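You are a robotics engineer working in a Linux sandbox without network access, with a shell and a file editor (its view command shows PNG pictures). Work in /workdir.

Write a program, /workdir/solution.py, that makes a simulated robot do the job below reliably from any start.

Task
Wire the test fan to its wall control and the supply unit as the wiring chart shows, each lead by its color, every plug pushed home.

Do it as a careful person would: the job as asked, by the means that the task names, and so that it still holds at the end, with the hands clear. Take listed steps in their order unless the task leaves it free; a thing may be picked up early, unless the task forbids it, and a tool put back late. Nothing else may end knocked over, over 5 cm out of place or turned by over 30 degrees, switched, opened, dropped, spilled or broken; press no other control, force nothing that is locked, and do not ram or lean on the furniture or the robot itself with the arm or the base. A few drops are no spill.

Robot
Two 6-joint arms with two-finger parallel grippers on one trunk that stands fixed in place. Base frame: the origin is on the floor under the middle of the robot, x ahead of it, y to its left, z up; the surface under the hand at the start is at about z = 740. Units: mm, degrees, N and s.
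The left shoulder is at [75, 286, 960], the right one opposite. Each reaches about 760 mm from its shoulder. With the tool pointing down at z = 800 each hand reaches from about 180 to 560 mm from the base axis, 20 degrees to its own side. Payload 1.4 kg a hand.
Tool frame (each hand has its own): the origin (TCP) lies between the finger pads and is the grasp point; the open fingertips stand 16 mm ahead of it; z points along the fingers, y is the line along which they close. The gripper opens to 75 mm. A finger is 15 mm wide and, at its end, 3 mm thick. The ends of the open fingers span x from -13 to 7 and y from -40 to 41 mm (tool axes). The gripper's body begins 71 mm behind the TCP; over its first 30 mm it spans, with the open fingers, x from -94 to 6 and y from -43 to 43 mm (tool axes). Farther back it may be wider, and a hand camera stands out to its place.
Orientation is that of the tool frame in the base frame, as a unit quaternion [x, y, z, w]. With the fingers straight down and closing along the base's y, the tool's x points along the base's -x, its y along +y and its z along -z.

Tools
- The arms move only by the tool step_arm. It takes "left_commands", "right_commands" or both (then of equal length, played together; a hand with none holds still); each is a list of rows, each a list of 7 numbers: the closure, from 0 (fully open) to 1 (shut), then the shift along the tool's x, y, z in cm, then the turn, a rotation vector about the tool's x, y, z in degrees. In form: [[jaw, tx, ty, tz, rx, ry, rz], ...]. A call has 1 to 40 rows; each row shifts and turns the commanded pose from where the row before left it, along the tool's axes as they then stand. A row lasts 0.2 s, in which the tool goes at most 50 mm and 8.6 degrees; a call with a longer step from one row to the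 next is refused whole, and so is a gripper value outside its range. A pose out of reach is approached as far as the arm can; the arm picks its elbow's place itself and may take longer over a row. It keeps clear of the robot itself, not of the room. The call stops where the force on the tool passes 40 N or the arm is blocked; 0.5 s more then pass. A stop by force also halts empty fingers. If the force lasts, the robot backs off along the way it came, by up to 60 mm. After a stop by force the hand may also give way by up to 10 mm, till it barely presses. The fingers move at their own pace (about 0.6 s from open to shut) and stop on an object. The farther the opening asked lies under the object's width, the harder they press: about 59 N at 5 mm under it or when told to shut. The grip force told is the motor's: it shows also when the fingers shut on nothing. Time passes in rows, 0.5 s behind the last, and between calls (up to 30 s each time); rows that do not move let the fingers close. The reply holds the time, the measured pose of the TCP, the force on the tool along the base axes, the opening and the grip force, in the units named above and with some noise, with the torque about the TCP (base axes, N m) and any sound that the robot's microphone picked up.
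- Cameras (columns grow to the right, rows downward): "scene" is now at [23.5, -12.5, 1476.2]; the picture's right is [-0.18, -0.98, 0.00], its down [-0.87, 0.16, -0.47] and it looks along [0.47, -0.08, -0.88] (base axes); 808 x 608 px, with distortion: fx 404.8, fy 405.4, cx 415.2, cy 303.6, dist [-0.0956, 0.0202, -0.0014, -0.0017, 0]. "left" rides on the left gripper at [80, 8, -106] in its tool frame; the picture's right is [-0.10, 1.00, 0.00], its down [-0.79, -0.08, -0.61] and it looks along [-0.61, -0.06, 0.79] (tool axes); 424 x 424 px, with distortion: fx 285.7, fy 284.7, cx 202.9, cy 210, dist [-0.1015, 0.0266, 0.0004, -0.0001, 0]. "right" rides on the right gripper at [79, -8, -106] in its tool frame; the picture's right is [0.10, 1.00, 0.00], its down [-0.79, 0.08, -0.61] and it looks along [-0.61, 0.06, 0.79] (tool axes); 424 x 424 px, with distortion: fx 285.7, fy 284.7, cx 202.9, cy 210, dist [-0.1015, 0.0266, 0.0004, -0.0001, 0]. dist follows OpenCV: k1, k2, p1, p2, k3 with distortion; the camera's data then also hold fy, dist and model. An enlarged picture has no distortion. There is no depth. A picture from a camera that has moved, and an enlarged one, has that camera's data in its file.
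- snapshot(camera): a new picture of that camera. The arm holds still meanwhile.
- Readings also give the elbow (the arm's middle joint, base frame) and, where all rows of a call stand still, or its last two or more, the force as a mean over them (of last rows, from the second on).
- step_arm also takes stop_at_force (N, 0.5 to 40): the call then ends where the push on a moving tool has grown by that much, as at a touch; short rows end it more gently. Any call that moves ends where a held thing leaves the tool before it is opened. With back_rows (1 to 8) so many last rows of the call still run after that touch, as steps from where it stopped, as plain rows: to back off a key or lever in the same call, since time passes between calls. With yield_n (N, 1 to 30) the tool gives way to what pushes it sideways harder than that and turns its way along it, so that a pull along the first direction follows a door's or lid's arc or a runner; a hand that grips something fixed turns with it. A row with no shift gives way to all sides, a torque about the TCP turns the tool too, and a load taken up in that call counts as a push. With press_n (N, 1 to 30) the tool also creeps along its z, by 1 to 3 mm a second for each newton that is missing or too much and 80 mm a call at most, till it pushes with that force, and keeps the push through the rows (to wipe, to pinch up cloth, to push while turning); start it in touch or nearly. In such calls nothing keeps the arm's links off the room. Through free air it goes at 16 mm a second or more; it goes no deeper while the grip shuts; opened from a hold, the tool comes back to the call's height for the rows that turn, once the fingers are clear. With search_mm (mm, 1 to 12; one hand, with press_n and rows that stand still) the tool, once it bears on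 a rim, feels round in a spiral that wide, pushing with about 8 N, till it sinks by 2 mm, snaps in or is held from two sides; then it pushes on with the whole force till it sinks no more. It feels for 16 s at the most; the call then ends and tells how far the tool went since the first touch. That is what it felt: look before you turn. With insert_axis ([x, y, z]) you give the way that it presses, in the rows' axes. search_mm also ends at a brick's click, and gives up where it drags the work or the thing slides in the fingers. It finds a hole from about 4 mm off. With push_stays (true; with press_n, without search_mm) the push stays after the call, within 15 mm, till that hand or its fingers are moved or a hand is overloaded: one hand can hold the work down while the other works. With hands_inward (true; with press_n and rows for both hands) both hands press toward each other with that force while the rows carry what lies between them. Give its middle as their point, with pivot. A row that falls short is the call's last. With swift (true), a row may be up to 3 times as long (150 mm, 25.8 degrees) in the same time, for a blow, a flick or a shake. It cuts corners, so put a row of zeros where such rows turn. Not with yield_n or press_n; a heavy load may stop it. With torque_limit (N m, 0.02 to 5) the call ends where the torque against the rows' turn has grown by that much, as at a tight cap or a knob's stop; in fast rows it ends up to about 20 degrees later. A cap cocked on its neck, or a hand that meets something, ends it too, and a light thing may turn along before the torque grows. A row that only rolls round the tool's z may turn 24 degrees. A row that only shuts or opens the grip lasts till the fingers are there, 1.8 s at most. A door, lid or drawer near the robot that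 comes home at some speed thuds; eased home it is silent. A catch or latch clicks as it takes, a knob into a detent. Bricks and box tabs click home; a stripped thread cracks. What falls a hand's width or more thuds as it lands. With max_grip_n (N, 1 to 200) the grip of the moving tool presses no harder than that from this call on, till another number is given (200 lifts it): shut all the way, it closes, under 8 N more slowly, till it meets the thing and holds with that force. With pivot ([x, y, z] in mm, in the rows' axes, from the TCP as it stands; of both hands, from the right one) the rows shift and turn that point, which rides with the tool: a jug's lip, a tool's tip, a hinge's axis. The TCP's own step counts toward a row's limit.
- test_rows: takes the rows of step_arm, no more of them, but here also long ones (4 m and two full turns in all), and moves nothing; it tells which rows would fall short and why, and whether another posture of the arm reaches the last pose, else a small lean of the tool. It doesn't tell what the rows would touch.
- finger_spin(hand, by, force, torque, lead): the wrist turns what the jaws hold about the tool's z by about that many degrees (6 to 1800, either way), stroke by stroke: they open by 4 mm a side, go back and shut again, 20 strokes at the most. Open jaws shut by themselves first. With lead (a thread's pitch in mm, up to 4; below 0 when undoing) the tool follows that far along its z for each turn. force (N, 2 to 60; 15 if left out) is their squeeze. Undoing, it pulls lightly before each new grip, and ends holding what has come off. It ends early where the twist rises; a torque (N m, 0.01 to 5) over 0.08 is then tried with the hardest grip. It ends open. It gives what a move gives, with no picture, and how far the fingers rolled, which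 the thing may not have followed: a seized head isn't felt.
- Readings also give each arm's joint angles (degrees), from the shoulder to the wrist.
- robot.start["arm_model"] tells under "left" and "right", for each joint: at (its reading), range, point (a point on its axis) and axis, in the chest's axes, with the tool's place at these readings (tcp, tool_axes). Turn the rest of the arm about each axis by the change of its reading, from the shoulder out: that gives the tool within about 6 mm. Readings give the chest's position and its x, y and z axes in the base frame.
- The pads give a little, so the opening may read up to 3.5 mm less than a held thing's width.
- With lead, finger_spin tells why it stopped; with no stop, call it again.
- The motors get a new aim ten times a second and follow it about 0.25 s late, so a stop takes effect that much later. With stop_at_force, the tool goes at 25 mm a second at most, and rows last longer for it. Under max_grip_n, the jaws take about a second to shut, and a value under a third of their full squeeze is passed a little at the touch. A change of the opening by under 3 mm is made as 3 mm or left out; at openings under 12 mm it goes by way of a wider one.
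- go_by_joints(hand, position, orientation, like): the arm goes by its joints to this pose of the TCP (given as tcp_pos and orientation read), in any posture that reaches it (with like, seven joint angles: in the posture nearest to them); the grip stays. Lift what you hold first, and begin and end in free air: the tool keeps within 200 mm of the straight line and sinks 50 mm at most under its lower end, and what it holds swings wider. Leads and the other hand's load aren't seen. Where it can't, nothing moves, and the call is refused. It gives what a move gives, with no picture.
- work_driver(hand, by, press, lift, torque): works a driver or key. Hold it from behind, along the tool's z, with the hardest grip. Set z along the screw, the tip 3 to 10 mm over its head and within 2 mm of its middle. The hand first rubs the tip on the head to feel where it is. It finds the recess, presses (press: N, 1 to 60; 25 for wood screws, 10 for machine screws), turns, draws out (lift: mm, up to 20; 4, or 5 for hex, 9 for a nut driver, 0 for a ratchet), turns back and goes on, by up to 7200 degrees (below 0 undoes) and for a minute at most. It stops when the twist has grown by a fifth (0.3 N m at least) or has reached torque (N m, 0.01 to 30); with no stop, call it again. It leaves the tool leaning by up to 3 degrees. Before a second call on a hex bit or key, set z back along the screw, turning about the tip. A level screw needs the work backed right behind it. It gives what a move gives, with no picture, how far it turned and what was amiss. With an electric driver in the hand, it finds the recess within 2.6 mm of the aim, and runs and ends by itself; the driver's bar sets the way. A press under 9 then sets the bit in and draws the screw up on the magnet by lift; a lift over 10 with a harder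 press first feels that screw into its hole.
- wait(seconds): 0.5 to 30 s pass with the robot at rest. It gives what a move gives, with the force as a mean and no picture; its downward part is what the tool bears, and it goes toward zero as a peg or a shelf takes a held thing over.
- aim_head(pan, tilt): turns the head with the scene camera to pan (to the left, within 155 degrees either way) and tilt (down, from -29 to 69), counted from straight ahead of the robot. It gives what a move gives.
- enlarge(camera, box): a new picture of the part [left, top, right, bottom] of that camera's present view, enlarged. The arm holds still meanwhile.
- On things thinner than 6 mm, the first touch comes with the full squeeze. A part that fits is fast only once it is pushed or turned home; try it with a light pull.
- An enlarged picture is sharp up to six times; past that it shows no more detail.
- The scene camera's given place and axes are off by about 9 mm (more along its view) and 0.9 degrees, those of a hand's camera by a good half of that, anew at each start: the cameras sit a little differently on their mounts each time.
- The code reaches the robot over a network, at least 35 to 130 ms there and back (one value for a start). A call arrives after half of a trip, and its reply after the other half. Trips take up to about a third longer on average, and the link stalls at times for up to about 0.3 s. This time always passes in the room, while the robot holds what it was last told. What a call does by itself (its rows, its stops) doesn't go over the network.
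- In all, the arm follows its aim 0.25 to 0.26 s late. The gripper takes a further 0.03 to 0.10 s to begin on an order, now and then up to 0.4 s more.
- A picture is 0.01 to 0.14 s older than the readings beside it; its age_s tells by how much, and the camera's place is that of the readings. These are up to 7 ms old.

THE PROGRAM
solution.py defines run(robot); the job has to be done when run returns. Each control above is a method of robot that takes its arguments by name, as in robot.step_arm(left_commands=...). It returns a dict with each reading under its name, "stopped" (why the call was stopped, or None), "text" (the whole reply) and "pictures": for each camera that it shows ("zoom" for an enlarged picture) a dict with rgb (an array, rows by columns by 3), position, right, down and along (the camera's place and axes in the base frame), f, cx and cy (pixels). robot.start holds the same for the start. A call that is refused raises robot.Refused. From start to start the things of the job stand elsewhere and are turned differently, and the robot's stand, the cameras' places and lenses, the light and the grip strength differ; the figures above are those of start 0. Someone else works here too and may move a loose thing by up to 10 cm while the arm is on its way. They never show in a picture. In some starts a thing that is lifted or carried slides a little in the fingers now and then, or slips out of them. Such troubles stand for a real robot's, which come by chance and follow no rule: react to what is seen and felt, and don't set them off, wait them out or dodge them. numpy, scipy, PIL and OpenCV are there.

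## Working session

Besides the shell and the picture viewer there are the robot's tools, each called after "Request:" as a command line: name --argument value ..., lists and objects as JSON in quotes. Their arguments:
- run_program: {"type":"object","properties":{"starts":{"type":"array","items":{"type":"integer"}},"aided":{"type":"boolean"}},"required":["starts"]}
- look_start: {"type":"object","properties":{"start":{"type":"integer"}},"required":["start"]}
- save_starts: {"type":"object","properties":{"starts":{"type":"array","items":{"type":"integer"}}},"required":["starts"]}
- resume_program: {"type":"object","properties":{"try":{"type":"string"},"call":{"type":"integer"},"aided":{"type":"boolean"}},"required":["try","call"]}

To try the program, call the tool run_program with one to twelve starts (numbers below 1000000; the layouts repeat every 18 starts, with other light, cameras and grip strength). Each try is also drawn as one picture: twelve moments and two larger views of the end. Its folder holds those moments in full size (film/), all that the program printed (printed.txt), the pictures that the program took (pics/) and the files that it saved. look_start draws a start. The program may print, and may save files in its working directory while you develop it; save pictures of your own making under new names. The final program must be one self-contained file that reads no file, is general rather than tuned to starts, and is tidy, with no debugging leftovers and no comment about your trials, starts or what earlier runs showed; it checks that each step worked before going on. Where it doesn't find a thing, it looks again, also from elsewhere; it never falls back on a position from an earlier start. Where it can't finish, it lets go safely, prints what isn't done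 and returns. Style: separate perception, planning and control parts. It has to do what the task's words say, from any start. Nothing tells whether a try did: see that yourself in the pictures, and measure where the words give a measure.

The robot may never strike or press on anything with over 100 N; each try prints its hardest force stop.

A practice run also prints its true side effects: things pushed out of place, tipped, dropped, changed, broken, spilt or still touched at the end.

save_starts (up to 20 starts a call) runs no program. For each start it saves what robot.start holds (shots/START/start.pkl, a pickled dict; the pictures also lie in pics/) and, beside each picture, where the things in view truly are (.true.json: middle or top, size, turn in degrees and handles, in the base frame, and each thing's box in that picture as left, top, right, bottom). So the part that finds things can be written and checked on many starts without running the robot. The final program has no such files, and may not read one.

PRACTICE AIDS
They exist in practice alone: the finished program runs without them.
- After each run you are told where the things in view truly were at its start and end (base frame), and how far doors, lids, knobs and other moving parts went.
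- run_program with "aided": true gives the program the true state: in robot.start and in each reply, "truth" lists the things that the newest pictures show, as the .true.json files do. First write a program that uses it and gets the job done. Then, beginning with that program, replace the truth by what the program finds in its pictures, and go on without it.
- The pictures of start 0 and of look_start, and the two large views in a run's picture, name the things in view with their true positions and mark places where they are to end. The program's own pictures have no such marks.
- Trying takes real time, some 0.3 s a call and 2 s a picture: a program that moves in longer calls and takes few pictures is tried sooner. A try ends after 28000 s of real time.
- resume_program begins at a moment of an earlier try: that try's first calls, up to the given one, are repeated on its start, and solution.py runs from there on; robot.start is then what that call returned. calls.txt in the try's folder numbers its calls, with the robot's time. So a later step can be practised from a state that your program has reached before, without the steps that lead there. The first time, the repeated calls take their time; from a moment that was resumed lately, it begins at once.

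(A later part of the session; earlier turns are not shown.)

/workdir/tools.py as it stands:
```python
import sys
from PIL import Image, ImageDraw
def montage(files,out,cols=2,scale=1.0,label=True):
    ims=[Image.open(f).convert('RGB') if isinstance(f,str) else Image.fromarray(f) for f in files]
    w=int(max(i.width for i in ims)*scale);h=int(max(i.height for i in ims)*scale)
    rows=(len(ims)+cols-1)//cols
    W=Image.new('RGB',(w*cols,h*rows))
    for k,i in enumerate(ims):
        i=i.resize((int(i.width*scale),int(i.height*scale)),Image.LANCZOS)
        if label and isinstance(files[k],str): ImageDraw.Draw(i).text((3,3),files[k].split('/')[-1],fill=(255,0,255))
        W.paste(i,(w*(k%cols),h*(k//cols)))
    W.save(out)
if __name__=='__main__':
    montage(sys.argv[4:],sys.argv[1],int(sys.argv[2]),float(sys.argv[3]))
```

```bash
cd /workdir; ls -la . src exp runs | head -100
```

```text
.:
total 56
drwxr-xr-x  8 agent agent 4096 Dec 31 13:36 .
drwxr-xr-x 22 root  root  4096 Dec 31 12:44 ..
-rw-r--r--  1 agent agent  406 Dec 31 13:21 dev.py
-rw-r--r--  1 agent agent 1151 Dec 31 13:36 dev2.py
drwxr-xr-x  2 agent agent 4096 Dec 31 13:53 exp
drwxr-xr-x  2 agent agent 4096 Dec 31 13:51 pics
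drwxr-xr-x 19 agent agent 4096 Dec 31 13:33 runs
drwxr-xr-x 20 agent agent 4096 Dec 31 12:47 shots
-rw-r--r--  1 agent agent 7599 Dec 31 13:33 solution.py
drwxr-xr-x  2 agent agent 4096 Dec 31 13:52 src
drwxr-xr-x  3 agent agent 4096 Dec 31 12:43 start0
-rw-r--r--  1 agent agent  733 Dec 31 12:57 tools.py

exp:
total 28
drwxr-xr-x 2 agent agent 4096 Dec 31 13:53 .
drwxr-xr-x 8 agent agent 4096 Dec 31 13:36 ..
-rw-r--r-- 1 agent agent 1904 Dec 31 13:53 bench004.pkl
-rw-r--r-- 1 agent agent 1355 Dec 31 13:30 e1.py
-rw-r--r-- 1 agent agent 1345 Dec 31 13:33 e2.py
-rw-r--r-- 1 agent agent 3101 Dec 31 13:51 fingerfit.py
-rw-r--r-- 1 agent agent  402 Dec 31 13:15 survey.py

runs:
total 76
drwxr-xr-x 19 agent agent 4096 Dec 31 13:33 .
drwxr-xr-x  8 agent agent 4096 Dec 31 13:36 ..
drwxr-xr-x  3 agent agent 4096 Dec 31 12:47 002_start1
drwxr-xr-x  4 agent agent 4096 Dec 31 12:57 003_start0
drwxr-xr-x  4 agent agent 4096 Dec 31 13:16 004_start0
drwxr-xr-x  4 agent agent 4096 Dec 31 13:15 004_start1
drwxr-xr-x  4 agent agent 4096 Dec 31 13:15 004_start11
drwxr-xr-x  4 agent agent 4096 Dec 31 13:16 004_start13
drwxr-xr-x  4 agent agent 4096 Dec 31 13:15 004_start14
drwxr-xr-x  4 agent agent 4096 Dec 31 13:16 004_start15
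drwxr-xr-x  4 agent agent 4096 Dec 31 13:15 004_start16
drwxr-xr-x  4 agent agent 4096 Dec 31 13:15 004_start2
drwxr-xr-x  4 agent agent 4096 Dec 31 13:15 004_start3
drwxr-xr-x  4 agent agent 4096 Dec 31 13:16 004_start4
drwxr-xr-x  4 agent agent 4096 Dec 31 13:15 004_start5
drwxr-xr-x  4 agent agent 4096 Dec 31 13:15 004_start9
drwxr-xr-x  4 agent agent 4096 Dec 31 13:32 005_start0
drwxr-xr-x  4 agent agent 4096 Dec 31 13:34 006_start0
drwxr-xr-x  4 agent agent 4096 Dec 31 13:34 006_start14

src:
total 48
drwxr-xr-x 2 agent agent 4096 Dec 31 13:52 .
drwxr-xr-x 8 agent agent 4096 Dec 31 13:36 ..
-rw-r--r-- 1 agent agent 5082 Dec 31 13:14 base.py
-rw-r--r-- 1 agent agent 1172 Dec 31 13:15 exp_common.py
-rw-r--r-- 1 agent agent 3343 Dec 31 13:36 p1_geometry.py
-rw-r--r-- 1 agent agent 9156 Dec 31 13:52 p2_views.py
-rw-r--r-- 1 agent agent 9943 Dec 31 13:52 p3_things.py
```

```bash
cd /workdir; cat src/p1_geometry.py src/p2_views.py
```

```text
"""Wire the test fan, its wall control and the supply unit as the wiring chart shows.

Parts: geometry, perception, planning, control, job. Units are mm, degrees, N and s.
A pose is a 4 x 4 matrix. The frames used besides the robot's base and tool frames:
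  bench: origin on the bench top under the leftmost socket, x into the sockets, y left, z up;
  plug:  origin in the middle of the body's front face, x along the pin;
  heel:  the tool's axes, with the origin between the fingertips' rear corners.
"""
from dataclasses import dataclass, field
from itertools import product

import cv2
import numpy as np
from scipy import ndimage, sparse
from scipy.sparse.csgraph import dijkstra
from scipy.spatial import cKDTree
from scipy.spatial.transform import Rotation

# ======================================================================================
# Geometry
# ======================================================================================

HANDS = ("left", "right")
COLOURS = ("green", "white", "black", "red", "blue")
X, Y, Z = np.eye(3)

BENCH_TOP = 740.0
BENCH_FRONT, BENCH_LEFT, BENCH_RIGHT = -270.0, 200.0, -715.0
SOCKET_HEIGHT, RING_RADIUS = 44.0, 9.0
SOCKETS = np.array([[0, -y, SOCKET_HEIGHT] for y in (0, 40, 80, 170, 210, 250, 350, 390, 430, 470)])
UNIT_SPANS = ((-104, 24), (-274, -146), (-498, -322))
UNIT_HEIGHT, UNIT_DEPTH = 85.0, 60.0
LABEL_CENTRE, LABEL_SIZE = np.array([30.0, -40.0, UNIT_HEIGHT]), (100.0, 40.0)

PIN_LENGTH, PIN_RADIUS = 14.0, 1.5
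BODY_LENGTH, BODY_RADIUS = 28.0, 6.0
SLEEVE_LENGTH, SLEEVE_RADII = 10.0, (4.1, 2.7)
CORD_RADIUS = 2.0

HEEL = np.array([6.0, 0.0, 16.0])
FULL_OPENING = 75.0


def unit(vector):
    vector = np.asarray(vector, float)
    return vector / np.maximum(np.linalg.norm(vector, axis=-1, keepdims=True), 1e-12)


def length(vector):
    return np.linalg.norm(vector, axis=-1)


def pose_of(position, rotation):
    pose = np.eye(4)
    pose[:3, :3], pose[:3, 3] = rotation, position
    return pose


def shift(vector):
    return pose_of(vector, np.eye(3))


def turn(rotation_vector):
    """A turn about the origin; the vector's length is the angle."""
    return pose_of(0, cv2.Rodrigues(np.radians(np.asarray(rotation_vector, float)))[0])


def turn_of(pose):
    return Rotation.from_matrix(pose[:3, :3]).as_rotvec(degrees=True)


def inverse(pose):
    return pose_of(-pose[:3, :3].T @ pose[:3, 3], pose[:3, :3].T)


def moved(pose, points):
    return np.asarray(points, float) @ pose[:3, :3].T + pose[:3, 3]


def nudge(change, pivot=(0, 0, 0)):
    """A turn by change[3:] about the pivot, followed by a shift by change[:3]."""
    pivot = np.asarray(pivot, float)
    return shift(pivot + change[:3]) @ turn(change[3:]) @ shift(-pivot)


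def heading(vector):
    return float(np.degrees(np.arctan2(vector[1], vector[0])))


def wrapped(angle):
    return (angle + 180) % 360 - 180


def level_pose(position, yaw):
    return shift(position) @ turn(Z * yaw)


def straight_path(start, end, step_mm, step_degrees, at_least=1):
    """Evenly spaced poses after start, up to and including end."""
    way, twist = end[:3, 3] - start[:3, 3], turn_of(inverse(start) @ end)
    count = int(np.ceil(max(at_least, length(way) / step_mm, length(twist) / step_degrees)))
    return [shift(way * k / count) @ start @ turn(twist * k / count) for k in range(1, count + 1)]


# ======================================================================================
# Perception
# ======================================================================================

class View:
    """A picture, its lens and the camera's pose in the frame that the caller works in."""

    def __init__(self, picture, pose=None):
        self.rgb = np.asarray(picture["rgb"])
        self.log = np.log(self.rgb.astype(np.float32) + 12)
        self.size = np.array(self.rgb.shape[1::-1])
        self.focus = np.array([picture["f"], picture.get("fy", picture["f"])], float)
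        self.centre = np.array([picture["cx"], picture["cy"]], float)
        self.distortion = np.array(picture.get("dist", np.zeros(5)), float)
        axes = np.column_stack([picture[name] for name in ("right", "down", "along")])
        self.given_pose = pose_of(picture["position"], Rotation.from_matrix(axes).as_matrix())
        self.pose = self.given_pose if pose is None else pose
        self.local_level = cv2.blur(self.rgb.mean(2, dtype=np.float32), (41, 41)) + 20

    def even(self, sigma):
        """The smoothed picture, divided by its local brightness."""
        return blurred(self.rgb.astype(np.float32), sigma) / self.local_level[..., None]

    def project(self, points):
        local = (np.asarray(points, float) - self.pose[:3, 3]) @ self.pose[:3, :3]
        depth = np.maximum(local[..., 2], 1.0)
        x, y = np.clip(local[..., 0] / depth, -3, 3), np.clip(local[..., 1] / depth, -3, 3)
        k1, k2, p1, p2, k3 = self.distortion
        r2 = x * x + y * y
        gain = 1 + r2 * (k1 + r2 * (k2 + r2 * k3))
        bent = [x * gain + 2 * p1 * x * y + p2 * (r2 + 2 * x * x),
                y * gain + p1 * (r2 + 2 * y * y) + 2 * p2 * x * y]
        return np.stack(bent, -1) * self.focus + self.centre

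    def rays(self, pixels):
        flat = ((np.asarray(pixels, float) - self.centre) / self.focus).reshape(-1, 1, 2)
        flat = cv2.undistortPoints(flat, np.eye(3), self.distortion).reshape(-1, 2)
        return unit(np.column_stack([flat, np.ones(len(flat))]) @ self.pose[:3, :3].T)

    def at_height(self, pixels, height):
        rays = self.rays(pixels)
        return self.pose[:3, 3] + rays * (height - self.pose[2, 3]) / np.minimum(rays[:, 2:], -0.05)

    def pixels_per_mm(self, point):
        return self.focus[0] / max(moved(inverse(self.pose), point)[2], 1.0)

    def contains(self, pixels, margin=3):
        return np.all((pixels >= margin) & (pixels <= self.size - 1 - margin), axis=-1)

    def box_around(self, points):
        """The box to enlarge for these points: the picture's shape, six times at the most."""
        pixels = self.project(points)
        low, high = pixels.min(0), pixels.max(0)
        half = np.clip(np.max((high - low) / self.size), 1 / 6, 1) * self.size / 2
        middle = np.clip((low + high) / 2, half, self.size - half)
        return [int(round(v)) for v in (*(middle - half), *(middle + half))]


def blurred(image, sigma):
    return cv2.GaussianBlur(image, (0, 0), sigma)


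def sampled(image, pixels):
    """The image's values at sub-pixel places, given as an array of any shape."""
    flat = np.asarray(pixels, np.float32).reshape(-1, 2)
    padded = np.resize(flat, (len(flat) // 256 + 1, 256, 2))
    values = cv2.remap(image, padded, None, cv2.INTER_LINEAR, borderMode=cv2.BORDER_REPLICATE)
    return values.reshape((-1,) + image.shape[2:])[:len(flat)].reshape(np.shape(pixels)[:-1] + image.shape[2:])


def grid(*axes):
    """All combinations of the axes' values; the last dimension holds the coordinates."""
    return np.stack(np.meshgrid(*axes, indexing="ij"), -1).astype(float)


def box_corners(centre, half):
    return np.asarray(centre) + grid(*[(-1, 1)] * 3).reshape(-1, 3) * half


@dataclass
class Fit:
    """The result of fit_outline; found tells for each point whether an edge lies on it."""
    values: np.ndarray
    spread: np.ndarray
    used: np.ndarray
    found: np.ndarray

    @property
    def support(self):
        return self.found.sum() / max(self.used.sum(), 1)


def fit_outline(image, outline, values, prior, spread, reaches, faint):
    """Move a model's outline onto the image's edges by robust least squares.

    outline(values) gives the pixels, their outward normals and which of them to use. An image
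    of one channel must rise outward at the edges; in a colour image any change counts.
    """
    values, spread = np.array(values, float), np.asarray(spread, float)
    for reach in reaches:
        pixels, normals, used = outline(values)
        steps = np.arange(-reach - 1, reach + 1.01, 0.25)
        profile = sampled(image, pixels[:, None] + steps[:, None] * normals[:, None])
        slope, steps = (profile[:, 8:] - profile[:, :-8]) / 2, steps[4:-4]
        slope = length(slope) / np.sqrt(3) if slope.ndim == 3 else slope
        is_peak = np.zeros(slope.shape, bool)
        is_peak[:, 1:-1] = (slope[:, 1:-1] >= slope[:, :-2]) & (slope[:, 1:-1] > slope[:, 2:])
        merit = np.sqrt(np.maximum(slope, 0)) * is_peak * np.exp(-0.5 * (steps / reach) ** 2)
        best = merit.argmax(1)
        strength = (slope * is_peak)[np.arange(len(best)), best]
        trust = used * np.clip(strength / faint - 0.5, 0, 1)
        slopes = np.column_stack([np.sum((outline(values + step)[0] - pixels) * normals, 1) / 0.01
                                  for step in np.eye(len(values)) * 0.01])
        change, tolerance = np.zeros(len(values)), 0.25 * reach
        for _ in range(5):
            miss = steps[best] - slopes @ change
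            weight = trust / (tolerance ** 2 + miss ** 2) ** 2 * tolerance ** 2
            information = slopes.T @ (slopes * weight[:, None]) + np.diag(spread ** -2.0)
            change = np.linalg.solve(information, slopes.T @ (weight * steps[best]) + (prior - values) / spread ** 2)
        values += change
    found = (trust > 0.5) & (np.abs(miss) < 2 * tolerance)
    return Fit(values, np.sqrt(np.diag(np.linalg.inv(information))), used, found)


def image_normals(view, points, tangents, outward):
    """The pixels of points on a curve, and the curve's normals there in the picture."""
    pixels = view.project(points)
    along = unit(view.project(points + 0.05 * tangents) - pixels)
    normals = along[:, ::-1] * (1, -1)
    side = np.sum((view.project(points + 0.05 * outward) - pixels) * normals, 1)
    return pixels, normals * np.where(side < 0, -1, 1)[:, None]


# ---------------------------------------- sockets -------------------------------------

RING_WAYS = np.array([[0, np.cos(a), np.sin(a)] for a in np.radians(np.arange(0, 360, 10))])


def search_rings(view, sockets, free, reach, changes):
    """The change of the bench's pose under which most ring edges show, by a coarse search."""
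    pivot = SOCKETS[sockets].mean(0)
    ys = np.arange(SOCKETS[sockets, 1].min() - reach - 12, SOCKETS[sockets, 1].max() + reach + 13)
    zs = SOCKET_HEIGHT + np.arange(-reach - 12, reach + 13)
    face = grid([0], ys, zs)[0]
    grey = blurred(view.log.mean(2), max(0.6, 0.4 * view.pixels_per_mm(pivot)))
    offsets = grid(np.arange(-12, 13), np.arange(-12, 13))
    ring = unit(offsets) * np.exp(-0.5 * (length(offsets) - RING_RADIUS) ** 2)[..., None]
    ring = (ring / length(ring).sum()).astype(np.float32)
    best_score, best_change = -np.inf, None
    for change in changes:
        pixels = view.project(moved(nudge(change, pivot), face))
        slope = np.stack(np.gradient(blurred(sampled(grey, pixels), 0.7)), -1)
        slope *= (view.contains(pixels) * sampled(free, pixels) / (length(slope) + 0.025))[..., None]
        response = sum(cv2.filter2D(slope[..., k], -1, ring[..., k]) for k in range(2))
        response = blurred(cv2.dilate(np.maximum(response, 0) ** 2, np.ones((3, 3))), 1.0)
        starts = np.rint(SOCKETS[sockets, 1] - ys[0] - reach).astype(int)
        total = sum(response[k:k + 2 * reach + 1, 12:-12] for k in starts)
        if total.max() > best_score:
            found = np.array([reach, *np.unravel_index(total.argmax(), total.shape)]) - reach
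            best_score = total.max()
            best_change = change + np.r_[turn(change[3:])[:3, :3] @ found, 0, 0, 0]
    return best_change


def fit_rings(view, sockets, free, change, spread):
    """Refine a change of the bench's pose, about the sockets' middle, on the rings' edges."""
    pivot = SOCKETS[sockets].mean(0)
    outward = np.tile(RING_WAYS, (len(sockets), 1))
    rims = np.repeat(SOCKETS[sockets], len(RING_WAYS), 0) + RING_RADIUS * outward
    scale = view.pixels_per_mm(pivot)

    def outline(values):
        pose = nudge(values[:6], pivot)
        ways = outward @ pose[:3, :3].T
        points = moved(pose, rims) + values[6] * ways
        pixels, normals = image_normals(view, points, np.cross(pose[:3, 0], ways), ways)
        return pixels, normals, view.contains(pixels) & (sampled(free, pixels) > 0.99)

    reaches = [max(2.0, mm * scale) for mm in (3.5, 2.5, 1.8, 1.2, 0.8, 0.6, 0.6)]
    grey = blurred(view.log.mean(2), max(0.7, 0.3 * scale))
    return fit_outline(grey, outline, np.r_[change, 0], 0, np.r_[spread, 0.1], reaches, 0.02)
```

```bash
cd /workdir; cat src/p3_things.py; cat dev2.py; cat src/base.py; cat src/exp_common.py
```

```text
def fitted_bench(sockets, fit):
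    """The pose that turns coordinates of the assumed bench frame into those of the real one."""
    return inverse(nudge(fit.values[:6], SOCKETS[sockets].mean(0)))


def rings_seen(fit):
    """For each socket of a ring fit, the share of its rim that was found."""
    return fit.found.reshape(-1, len(RING_WAYS)).mean(1)


def guess_benches(view, count=3):
    """Likely poses of the bench in the base frame, from the supply unit's yellow label."""
    cell = 4.0
    places = grid(np.arange(0, 1100, cell), np.arange(-800, 800, cell), [BENCH_TOP + UNIT_HEIGHT])[:, :, 0]
    pixels = view.project(places)
    red, green, blue = np.moveaxis(sampled(blurred(view.log, 1.0), pixels), -1, 0)
    yellow = np.minimum(red, green) - blue
    offsets = grid(np.arange(-18, 19), np.arange(-18, 19), [0])[:, :, 0] * cell
    yaws, scores = np.arange(-90, 90, 3), []
    for yaw in yaws:
        deep, wide, _ = np.moveaxis(moved(turn(-Z * yaw), offsets), -1, 0)
        in_deep, in_wide = np.abs(deep) < LABEL_SIZE[1] / 2, np.abs(wide) < LABEL_SIZE[0] / 2
        parts = [in_deep & in_wide]
        parts += [in_wide & (np.abs(side * deep - LABEL_SIZE[1] / 2 - 6) < 5) for side in (1, -1)]
        parts += [in_deep & (np.abs(side * wide - LABEL_SIZE[0] / 2 - 7) < 6) for side in (1, -1)]
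        inside, *rims = [cv2.filter2D(yellow, -1, np.float32(part / part.sum())) for part in parts]
        scores.append(inside - (np.max(rims, 0) + np.mean(rims, 0)) / 2)
    best, guesses = np.max(scores, 0) * view.contains(pixels), []
    for _ in range(count):
        at = np.unravel_index(best.argmax(), best.shape)
        yaw = yaws[np.argmax([score[at] for score in scores])]
        yaw += 180 * (abs(wrapped(yaw - heading(places[at]))) > 90)
        guesses.append(level_pose(places[at], yaw) @ shift(-LABEL_CENTRE))
        best[length(places - places[at]) < 80] = 0
    return guesses


# ---------------------------------------- fingers -------------------------------------

# Cross-sections of a finger in the heel frame: z, how far it reaches along -x, its thickness.
FINGER_SECTIONS = np.array([(0, 10.5, 2.9), (-13, 28, 5.1), (-27.5, 40, 7.55), (-45, 62, 14.8),
                            (-67, 75, 24), (-85, 75, 27)])


def fit_camera_mount(view, opening):
    """The hand camera's pose in the heel frame, from the fingers' outline; None if unsure."""
    nominal = view.pose
    corners = np.array([(0, 0.3, 0)] + [(0, thick, z) for z, _, thick in FINGER_SECTIONS[[0, 2, 4]]])
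    shares = (np.linspace(0.3, 0.7, 8), np.linspace(0.1, 0.9, 16), np.linspace(0.08, 0.9, 24))
    points = np.concatenate([a + np.outer(s, b - a) for a, b, s in zip(corners, corners[1:], shares)])
    tangents = np.repeat(unit(np.diff(corners, axis=0)), [len(s) for s in shares], 0)
    points, tangents, outward = (np.concatenate([a, a * (1, -1, 1)])
                                 for a in (points + Y * opening / 2, tangents, np.cross(X, tangents)))
    grey = blurred(view.log.mean(2), 1.0)
    offsets = grid(np.arange(-15, 16), np.arange(-15, 16), np.arange(-20, 21, 2)).reshape(-1, 3) @ nominal[:3, :3].T
    pixels = view.project(points[::2] - offsets[:, None])
    across = image_normals(view, points, tangents, outward)[1][::2] * 1.2 * view.pixels_per_mm(np.zeros(3))
    contrast = np.clip(sampled(grey, pixels + across) - sampled(grey, pixels - across), -0.3, 0.5)
    start = offsets[np.argmax((contrast * view.contains(pixels)).sum(1))]

    def outline(values):
        view.pose = nudge(values) @ nominal
        pixels, normals = image_normals(view, points, tangents, outward)
        return pixels, normals, view.contains(pixels)

    fit = fit_outline(view.even(1.0).mean(2), outline, np.r_[start, 0, 0, 0], 0,
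                      [8, 8, 8, 0.5, 0.5, 0.8], [6, 4, 3, 2, 2], 0.03)
    return nudge(fit.values) @ nominal if fit.support > 0.7 else None


def beside_fingers(view, heel, opening, margin=0.7):
    """A mask of a hand camera's picture that is 0 on the gripper and 1 elsewhere."""
    free = np.ones(view.rgb.shape[:2], np.float32)
    solids = [box_corners((-45, 0, -92), (45, 45, 10))]
    for side, pair in product((1, -1), zip(FINGER_SECTIONS, FINGER_SECTIONS[1:])):
        solids.append([(x, side * (opening / 2 + y), z + margin) for z, reach, thick in pair
                       for x in (0, -reach) for y in (-margin, thick + margin)])
    for solid in solids:
        cv2.fillConvexPoly(free, cv2.convexHull(np.rint(view.project(moved(heel, solid))).astype(np.int32)), 0)
    return free


# ---------------------------------------- plugs and cords -----------------------------

HUES = {"red": unit([2, -1, -1]), "green": unit([-1.3, 1.8, -0.5]), "blue": unit([-1, -0.15, 1.15])}


def ramp(values, low, high):
    return np.clip((values - low) / (high - low), 0, 1).astype(np.float32)


def tints(rgb, on_bench, pixels_per_mm):
    """For each lead's colour, how much each pixel looks like it, judged against the grey bench."""
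    smooth = blurred(rgb.astype(np.float32), max(0.6, 0.35 * pixels_per_mm))
    grey = np.where(on_bench, smooth.mean(2), np.median(smooth.mean(2)[on_bench]))
    ground = cv2.medianBlur(grey.astype(np.uint8), min(int(22 * pixels_per_mm), 120) * 2 + 1)
    light = np.log((smooth.mean(2) + 12) / (ground + 12.0))
    chroma = np.log(smooth + 12)
    chroma -= chroma.mean(2, keepdims=True)
    chroma -= np.median(chroma[on_bench], 0)
    strength = length(chroma) + 1e-6
    result = {colour: ramp(strength, 0.17, 0.38) * ramp(chroma @ hue / strength, 0.7, 0.88)
              for colour, hue in HUES.items()}
    plain = ramp(strength, 0.34, 0.2)
    result["white"] = plain * ramp(light, 0.04, 0.15)
    result["black"] = plain * ramp(light, -0.3, -0.6)
    return result


def plug_scores(view, tint, middles, yaws):
    """How well level plugs with these body middles and headings cover the tinted pixels."""
    axes = np.stack([np.cos(np.radians(yaws)), np.sin(np.radians(yaws)), np.zeros(len(yaws))], -1)
    sight = unit(middles - view.pose[:3, 3])
    across = np.cross(axes, sight)
    overhang = np.abs(np.sum(axes * sight, 1)) / length(across) * BODY_RADIUS

    def mean(alongs, acrosses, beyond=0.0):
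        along, aside = grid(alongs, acrosses).reshape(-1, 2).T
        points = (middles[:, None] + (along + beyond * overhang[:, None])[..., None] * axes[:, None]
                  + aside[:, None] * unit(across)[:, None])
        return sampled(tint, view.project(points)).mean(1)

    half = BODY_LENGTH / 2
    body = mean(np.linspace(2 - half, half - 2, 5), (-4.3, 0, 4.3))
    sleeve = mean((-half - 4, -half - 8, -half - 13, -half - 18), (-0.8, 0.8))
    beside = mean(np.linspace(-half - 10, half, 5), (-8, 8))
    ahead = mean((half + 2, half + 5), (-4, 4), beyond=0.8)
    return 0.7 * body + 0.3 * sleeve - 0.45 * beside - 0.3 * ahead


def search_plug(view, tint, middle, reach, step, yaws):
    """The best level plug with its body's middle within reach of a place: (score, pose)."""
    span = np.arange(-reach, reach + 0.1, step)
    tries = grid(span, span, [0], yaws).reshape(-1, 4)
    scores = plug_scores(view, tint, middle + tries[:, :3], tries[:, 3])
    best = tries[scores.argmax()]
    return scores.max(), level_pose(middle + best[:3], best[3]) @ shift(X * BODY_LENGTH / 2)


def body_middle(plug):
    return moved(plug, -X * BODY_LENGTH / 2)


PLUG_FLANKS = np.array([(x, BODY_RADIUS) for x in np.linspace(1.5 - BODY_LENGTH, -1.5, 12)]
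                       + [(-BODY_LENGTH - SLEEVE_LENGTH * s, np.interp(s, (0, 1), SLEEVE_RADII))
                          for s in (0.35, 0.6, 0.85)]
                       + [(x, PIN_RADIUS) for x in (3, 6, 9, 11.5)])
PLUG_RIM = np.radians(np.arange(-175, 180, 10))
FRONT_RIM = slice(2 * len(PLUG_FLANKS), 2 * len(PLUG_FLANKS) + len(PLUG_RIM))


def plug_outline(view, plug):
    """The flanks, the front rim and the rear rim of a plug: pixels, normals, whether they show."""
    eye = moved(inverse(plug), view.pose[:3, 3])
    near, distance = unit(eye * (0, 1, 1)), max(length(eye[1:]), 2 * BODY_RADIUS)
    xs = np.r_[np.tile(PLUG_FLANKS[:, 0], 2), np.repeat((0, -BODY_LENGTH), len(PLUG_RIM))]
    radii = np.r_[np.tile(PLUG_FLANKS[:, 1], 2), np.full(2 * len(PLUG_RIM), BODY_RADIUS)]
    grazing = np.arccos(PLUG_FLANKS[:, 1] / distance)
    angles = np.r_[grazing, -grazing, PLUG_RIM, PLUG_RIM]
    ways = np.outer(np.cos(angles), near) + np.outer(np.sin(angles), np.cross(X, near))
    points = np.outer(xs, X) + radii[:, None] * ways
    on_rim = np.arange(len(xs)) >= FRONT_RIM.start
    end_in_view = np.where(xs == 0, eye[0] > 0, eye[0] < -BODY_LENGTH)
    rim_shows = (np.cos(angles) > BODY_RADIUS / distance) | (end_in_view & (np.abs(np.sin(angles)) > 0.65))
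    to_body = (np.clip(xs, -BODY_LENGTH, 0) - xs) / (eye[0] - xs + 1e-9)
    behind_body = (to_body > 0) & (length((points + to_body[:, None] * (eye - points))[:, 1:]) < BODY_RADIUS + 0.5)
    tangents = np.where(on_rim[:, None], np.cross(X, ways), X)
    pixels, normals = image_normals(view, moved(plug, points), tangents @ plug[:3, :3].T, ways @ plug[:3, :3].T)
    return pixels, normals, np.where(on_rim, rim_shows, ~behind_body) & view.contains(pixels)


def fit_plug(view, plug, spread, free=None, start=np.zeros(5), reaches=(2.0, 1.4, 1.0, 0.7, 0.6)):
    """Refine a plug's pose on its outline; spread is that of x, y, z, pitch and yaw in its frame."""
    scale = view.pixels_per_mm(plug[:3, 3])

    def posed(values):
        return plug @ nudge(np.r_[values[:3], 0, values[3:]], -X * BODY_LENGTH * 0.7)

    def outline(values):
        pixels, normals, shows = plug_outline(view, posed(values))
        return pixels, normals, shows if free is None else shows & (sampled(free, pixels) > 0.99)

    fit = fit_outline(view.even(max(0.7, 0.18 * scale)), outline, start, 0, spread,
                      [max(2.0, mm * scale) for mm in reaches], 0.015)
    return posed(fit.values), fit


import sys,glob,os,pickle,json,time; sys.path.insert(0,"/workdir")
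for _f in sorted(glob.glob('/workdir/src/p*.py')): exec(compile(open(_f).read(),_f,'exec'))
from PIL import Image
from tools import montage
np.set_printoptions(precision=2,suppress=True,linewidth=170)
def loadd(f):
    f=f.replace('.png','').replace('.json','')
    d=json.load(open(f+'.json')); d['rgb']=np.array(Image.open(f+'.png').convert('RGB')); return d
def rpose(r,h): return pose_of(r[h+'_tcp_pos'],Rotation.from_quat(r[h+'_orientation']).as_matrix())
def dots(im,px,col,r=0):
    for p in np.reshape(px,(-1,2)):
        if r: cv2.circle(im,(int(round(p[0])),int(round(p[1]))),r,col,1)
        elif 0<=round(p[0])<im.shape[1] and 0<=round(p[1])<im.shape[0]: im[int(round(p[1])),int(round(p[0]))]=col
def oldlog(d):
    L=pickle.load(open(d+'/log.pkl','rb')); fs=[f for f in sorted(glob.glob(d+'/pics/*.png')) if '/000_' not in f]; r=None;k=0
    for i,(n,kw,rep,cmd) in enumerate(L):
        if 'left_tcp_pos' in rep: r=rep
        if n in('snapshot','enlarge'): yield fs[k],kw['camera'],r,cmd; k+=1
if os.path.exists('/workdir/pics/m.png'): os.remove('/workdir/pics/m.png')
import numpy as np, pickle, time, json, cv2
from scipy.spatial.transform import Rotation as Rot
UP=np.array([0,0,1.0])
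def unit(v):
    v=np.asarray(v,float); return v/np.linalg.norm(v,axis=-1,keepdims=True)
def turn(axis,deg): return Rot.from_rotvec(unit(axis)*np.radians(deg)).as_matrix()
def wrap(a): return (a+180)%360-180
DOWN=np.diag([-1.0,1,-1])
def toolR(yaw,tilt=0,roll=0):
    return turn(UP,yaw)@turn([1,0,0],roll)@turn([0,1,0],-tilt)@DOWN
class Kin:
    def __init__(s,start,hand):
        m=start['arm_model'][hand]; k=[0,1,3,4,5,6]
        o=np.array([0,0,start['chest position'][2]])
        s.at=np.array(m['at'])[k]; s.rng=np.array(m['range'])[k]
        s.pt=np.array(m['point'])[k]+o; s.ax=unit(np.array(m['axis'])[k])
        s.tcp=np.array(m['tcp'])+o; s.R=Rot.from_matrix(np.array(m['tool_axes']).T).as_matrix()
        q0=np.array([0,0,90,90,90,0.])
        s.tcp,s.R,s.pt,s.ax=s.fk(q0); s.at=q0
        s.W=np.array([s.pt[5][0],s.pt[5][1],s.pt[4][2]])
        s.off=s.R.T@(s.tcp-s.W)
        s.up=(s.pt[2]-s.pt[1])[[0,2]]; s.fore=(s.pt[3]-s.pt[2])[[0,2]]; s.drop=s.pt[3][2]-s.W[2]
    def fk(s,q):
        R=np.eye(3);t=np.zeros(3);P=[];A=[]
        for p,a,d in zip(s.pt,s.ax,np.asarray(q)-s.at):
            P.append(R@p+t);A.append(R@a)
            r=turn(a,d); t=t+R@(p-r@p); R=R@r
        return R@s.tcp+t,R@s.R,np.array(P),np.array(A)
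    def ik(s,p,R):
        w=p-R@s.off-s.pt[0]*[1,1,0]
        az=np.degrees(np.arctan2(w[1],w[0]))
        M=turn(UP,-az)@R@DOWN
        pitch,side,roll=Rot.from_matrix(M).as_euler('YXZ',degrees=True)
        r=np.hypot(w[0],w[1])-(s.pt[1][0]-s.pt[0][0])+s.drop*np.sin(np.radians(pitch))
        z=w[2]-s.pt[1][2]+s.drop*np.cos(np.radians(pitch))
        a,b,c=np.hypot(*s.up),np.hypot(*s.fore),np.hypot(r,z)
        bend=np.arccos(np.clip((c*c-a*a-b*b)/(2*a*b),-1,1))
        q2=np.degrees(np.arctan2(r,z)-np.arctan2(b*np.sin(bend),a+b*np.cos(bend)))
        q3=np.degrees(bend-np.arctan2(*s.fore))+90
        q=np.array([az*s.ax[0][2],q2,q3,180+pitch-q2-q3,90+side*s.ax[4][0],roll*s.ax[5][2]])
        return q,a+b-c
    def margin(s,p,R):
        q,sl=s.ik(p,R)
        return min(sl,np.min(q-s.rng[:,0]),np.min(s.rng[:,1]-q))
class Cam:
    def __init__(s,d):
        s.rgb=d.get('rgb'); s.p=np.array(d['position'],float)
        s.R=Rot.from_matrix(np.array([d['right'],d['down'],d['along']]).T).as_matrix()
        s.K=np.array([[d['f'],0,d['cx']],[0,d.get('fy',d['f']),d['cy']],[0,0,1.]]); s.D=np.array(d.get('dist',[0]*5),float)
    def proj(s,P):
        P=np.asarray(P,float); c=(P.reshape(-1,3)-s.p)@s.R
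        x,y=c[:,0]/c[:,2],c[:,1]/c[:,2]; r=x*x+y*y; k1,k2,p1,p2,k3=s.D; g=1+r*(k1+r*(k2+r*k3))
        u=np.stack([(x*g+2*p1*x*y+p2*(r+2*x*x))*s.K[0,0]+s.K[0,2],(y*g+p1*(r+2*y*y)+2*p2*x*y)*s.K[1,1]+s.K[1,2]],-1)
        return u.reshape(P.shape[:-1]+(2,))
    def ray(s,u):
        u=np.asarray(u,float); n=cv2.undistortPoints(u.reshape(-1,1,2),s.K,s.D).reshape(-1,2)
        return unit(np.c_[n,np.ones(len(n))]@s.R.T).reshape(u.shape[:-1]+(3,))
    def onz(s,u,z):
        r=s.ray(u); return s.p+r*((z-s.p[2])/r[...,2:])
def pose(r,h): return np.array(r[h+'_tcp_pos']),Rot.from_quat(r[h+'_orientation']).as_matrix()
def joints(r,h): return np.array(r[h+'_joint angles'])[[0,1,3,4,5,6]]
def line(p0,R0,p1,R1,mm=30,deg=7,n=1):
    w=Rot.from_matrix(R0.T@R1).as_rotvec()
    n=int(max(n,np.ceil(np.linalg.norm(p1-p0)/mm),np.ceil(np.degrees(np.linalg.norm(w))/deg)))
    return [(p0+(p1-p0)*k/n,R0@Rot.from_rotvec(w*k/n).as_matrix()) for k in range(n+1)]
def torows(path,jaw):
    return [[float(jaw),*map(float,R0.T@(p1-p0)/10),*map(float,Rot.from_matrix(R0.T@R1).as_rotvec(degrees=True))] for (p0,R0),(p1,R1) in zip(path,path[1:])]
class Bot:
    def __init__(s,robot):
        s.robot=robot; s.r=robot.start; s.log=[]
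        s.cmd={h:pose(s.r,h) for h in('left','right')}; s.jaw={h:(1 if s.r[h+'_grip_force']>5 else 1-s.r[h+'_width']/75) for h in s.cmd}
        s.jaw={h:float(np.clip(v,0,1)) for h,v in s.jaw.items()}
    def call(s,name,**k):
        r=getattr(s.robot,name)(**k)
        s.log.append((name,k,{a:(b if a!='pictures' else {c:{x:y for x,y in d.items() if x!='rgb'} for c,d in b.items()}) for a,b in r.items()},dict(s.cmd)))
        if 'left_tcp_pos' in r: s.r=r
        if r['stopped']: print('STOPPED',len(s.log),r['stopped'])
        return r
    def go(s,h,p,R=None,jaw=None,mm=30,deg=7,n=1,**k):
        if jaw is not None: s.jaw[h]=jaw
        R=s.cmd[h][1] if R is None else R; p=np.array(p,float)
        rows=torows(line(*s.cmd[h],p,R,mm,deg,n),s.jaw[h]); s.cmd[h]=(p,R)
        for i in range(0,len(rows),40): r=s.call('step_arm',**{h+'_commands':rows[i:i+40]},**k)
        return r
    def err(s,h):
        p,R=pose(s.r,h); return np.round(p-s.cmd[h][0],1),np.round(Rot.from_matrix(R@s.cmd[h][1].T).as_rotvec(degrees=True),2)
    def snap(s,c): return Cam(s.call('snapshot',camera=c)['pictures'][c])
    def zoom(s,c,box): return Cam(s.call('enlarge',camera=c,box=[int(round(b)) for b in box])['pictures']['zoom'])
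    def save(s): pickle.dump(s.log,open('log.pkl','wb'))
def park(b):
    pan=b.robot.start['head pan, tilt'][0]
    cm={}
    for h,sg in(('left',1),('right',-1)):
        az=pan+sg*50
        p=np.array([60,sg*300,1010.])+turn(UP,az)@[170,0,0]
        path=line(*b.cmd[h],p,toolR(az),n=16); cm[h+'_commands']=torows(path,0); b.cmd[h]=path[-1]
    b.call('step_arm',**cm)
def findlabel(c):
    f=c.rgb.astype(float)+8
    m=((f[...,2]/f[...,0]<0.5)&(f[...,1]/f[...,0]>0.7)&(f[...,1]/f[...,0]<1.15)&(f[...,0]>130)).astype(np.uint8)
    m=cv2.morphologyEx(m,cv2.MORPH_CLOSE,np.ones((5,5)))
    n,l=cv2.connectedComponents(m); best=None
    for i in range(1,n):
        y,x=np.nonzero(l==i)
        if len(x)<150: continue
        P=c.onz(np.c_[x,y],812)[:,:2].astype(np.float32)
        (cx,cy),(w,h),a=cv2.minAreaRect(P)
        if w<h: w,h,a=h,w,a+90
        e=abs(w-95)+abs(h-38)
        if best is None or e<best[0]: best=(e,cx,cy,w,h,a)
    print('label',np.round(best))
    u=turn(UP,best[5])[:,0]
    if u[1]>0:u=-u
    return np.array([best[1],best[2],740.]),u,np.cross(UP,u)
def boxat(c,P,z):
    H,W=c.rgb.shape[:2]; u=c.proj(P); w,h=W/z/2,H/z/2
    u=np.clip(u,[w,h],[W-w,H-h])
    return [u[0]-w,u[1]-h,u[0]+w,u[1]+h]
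```

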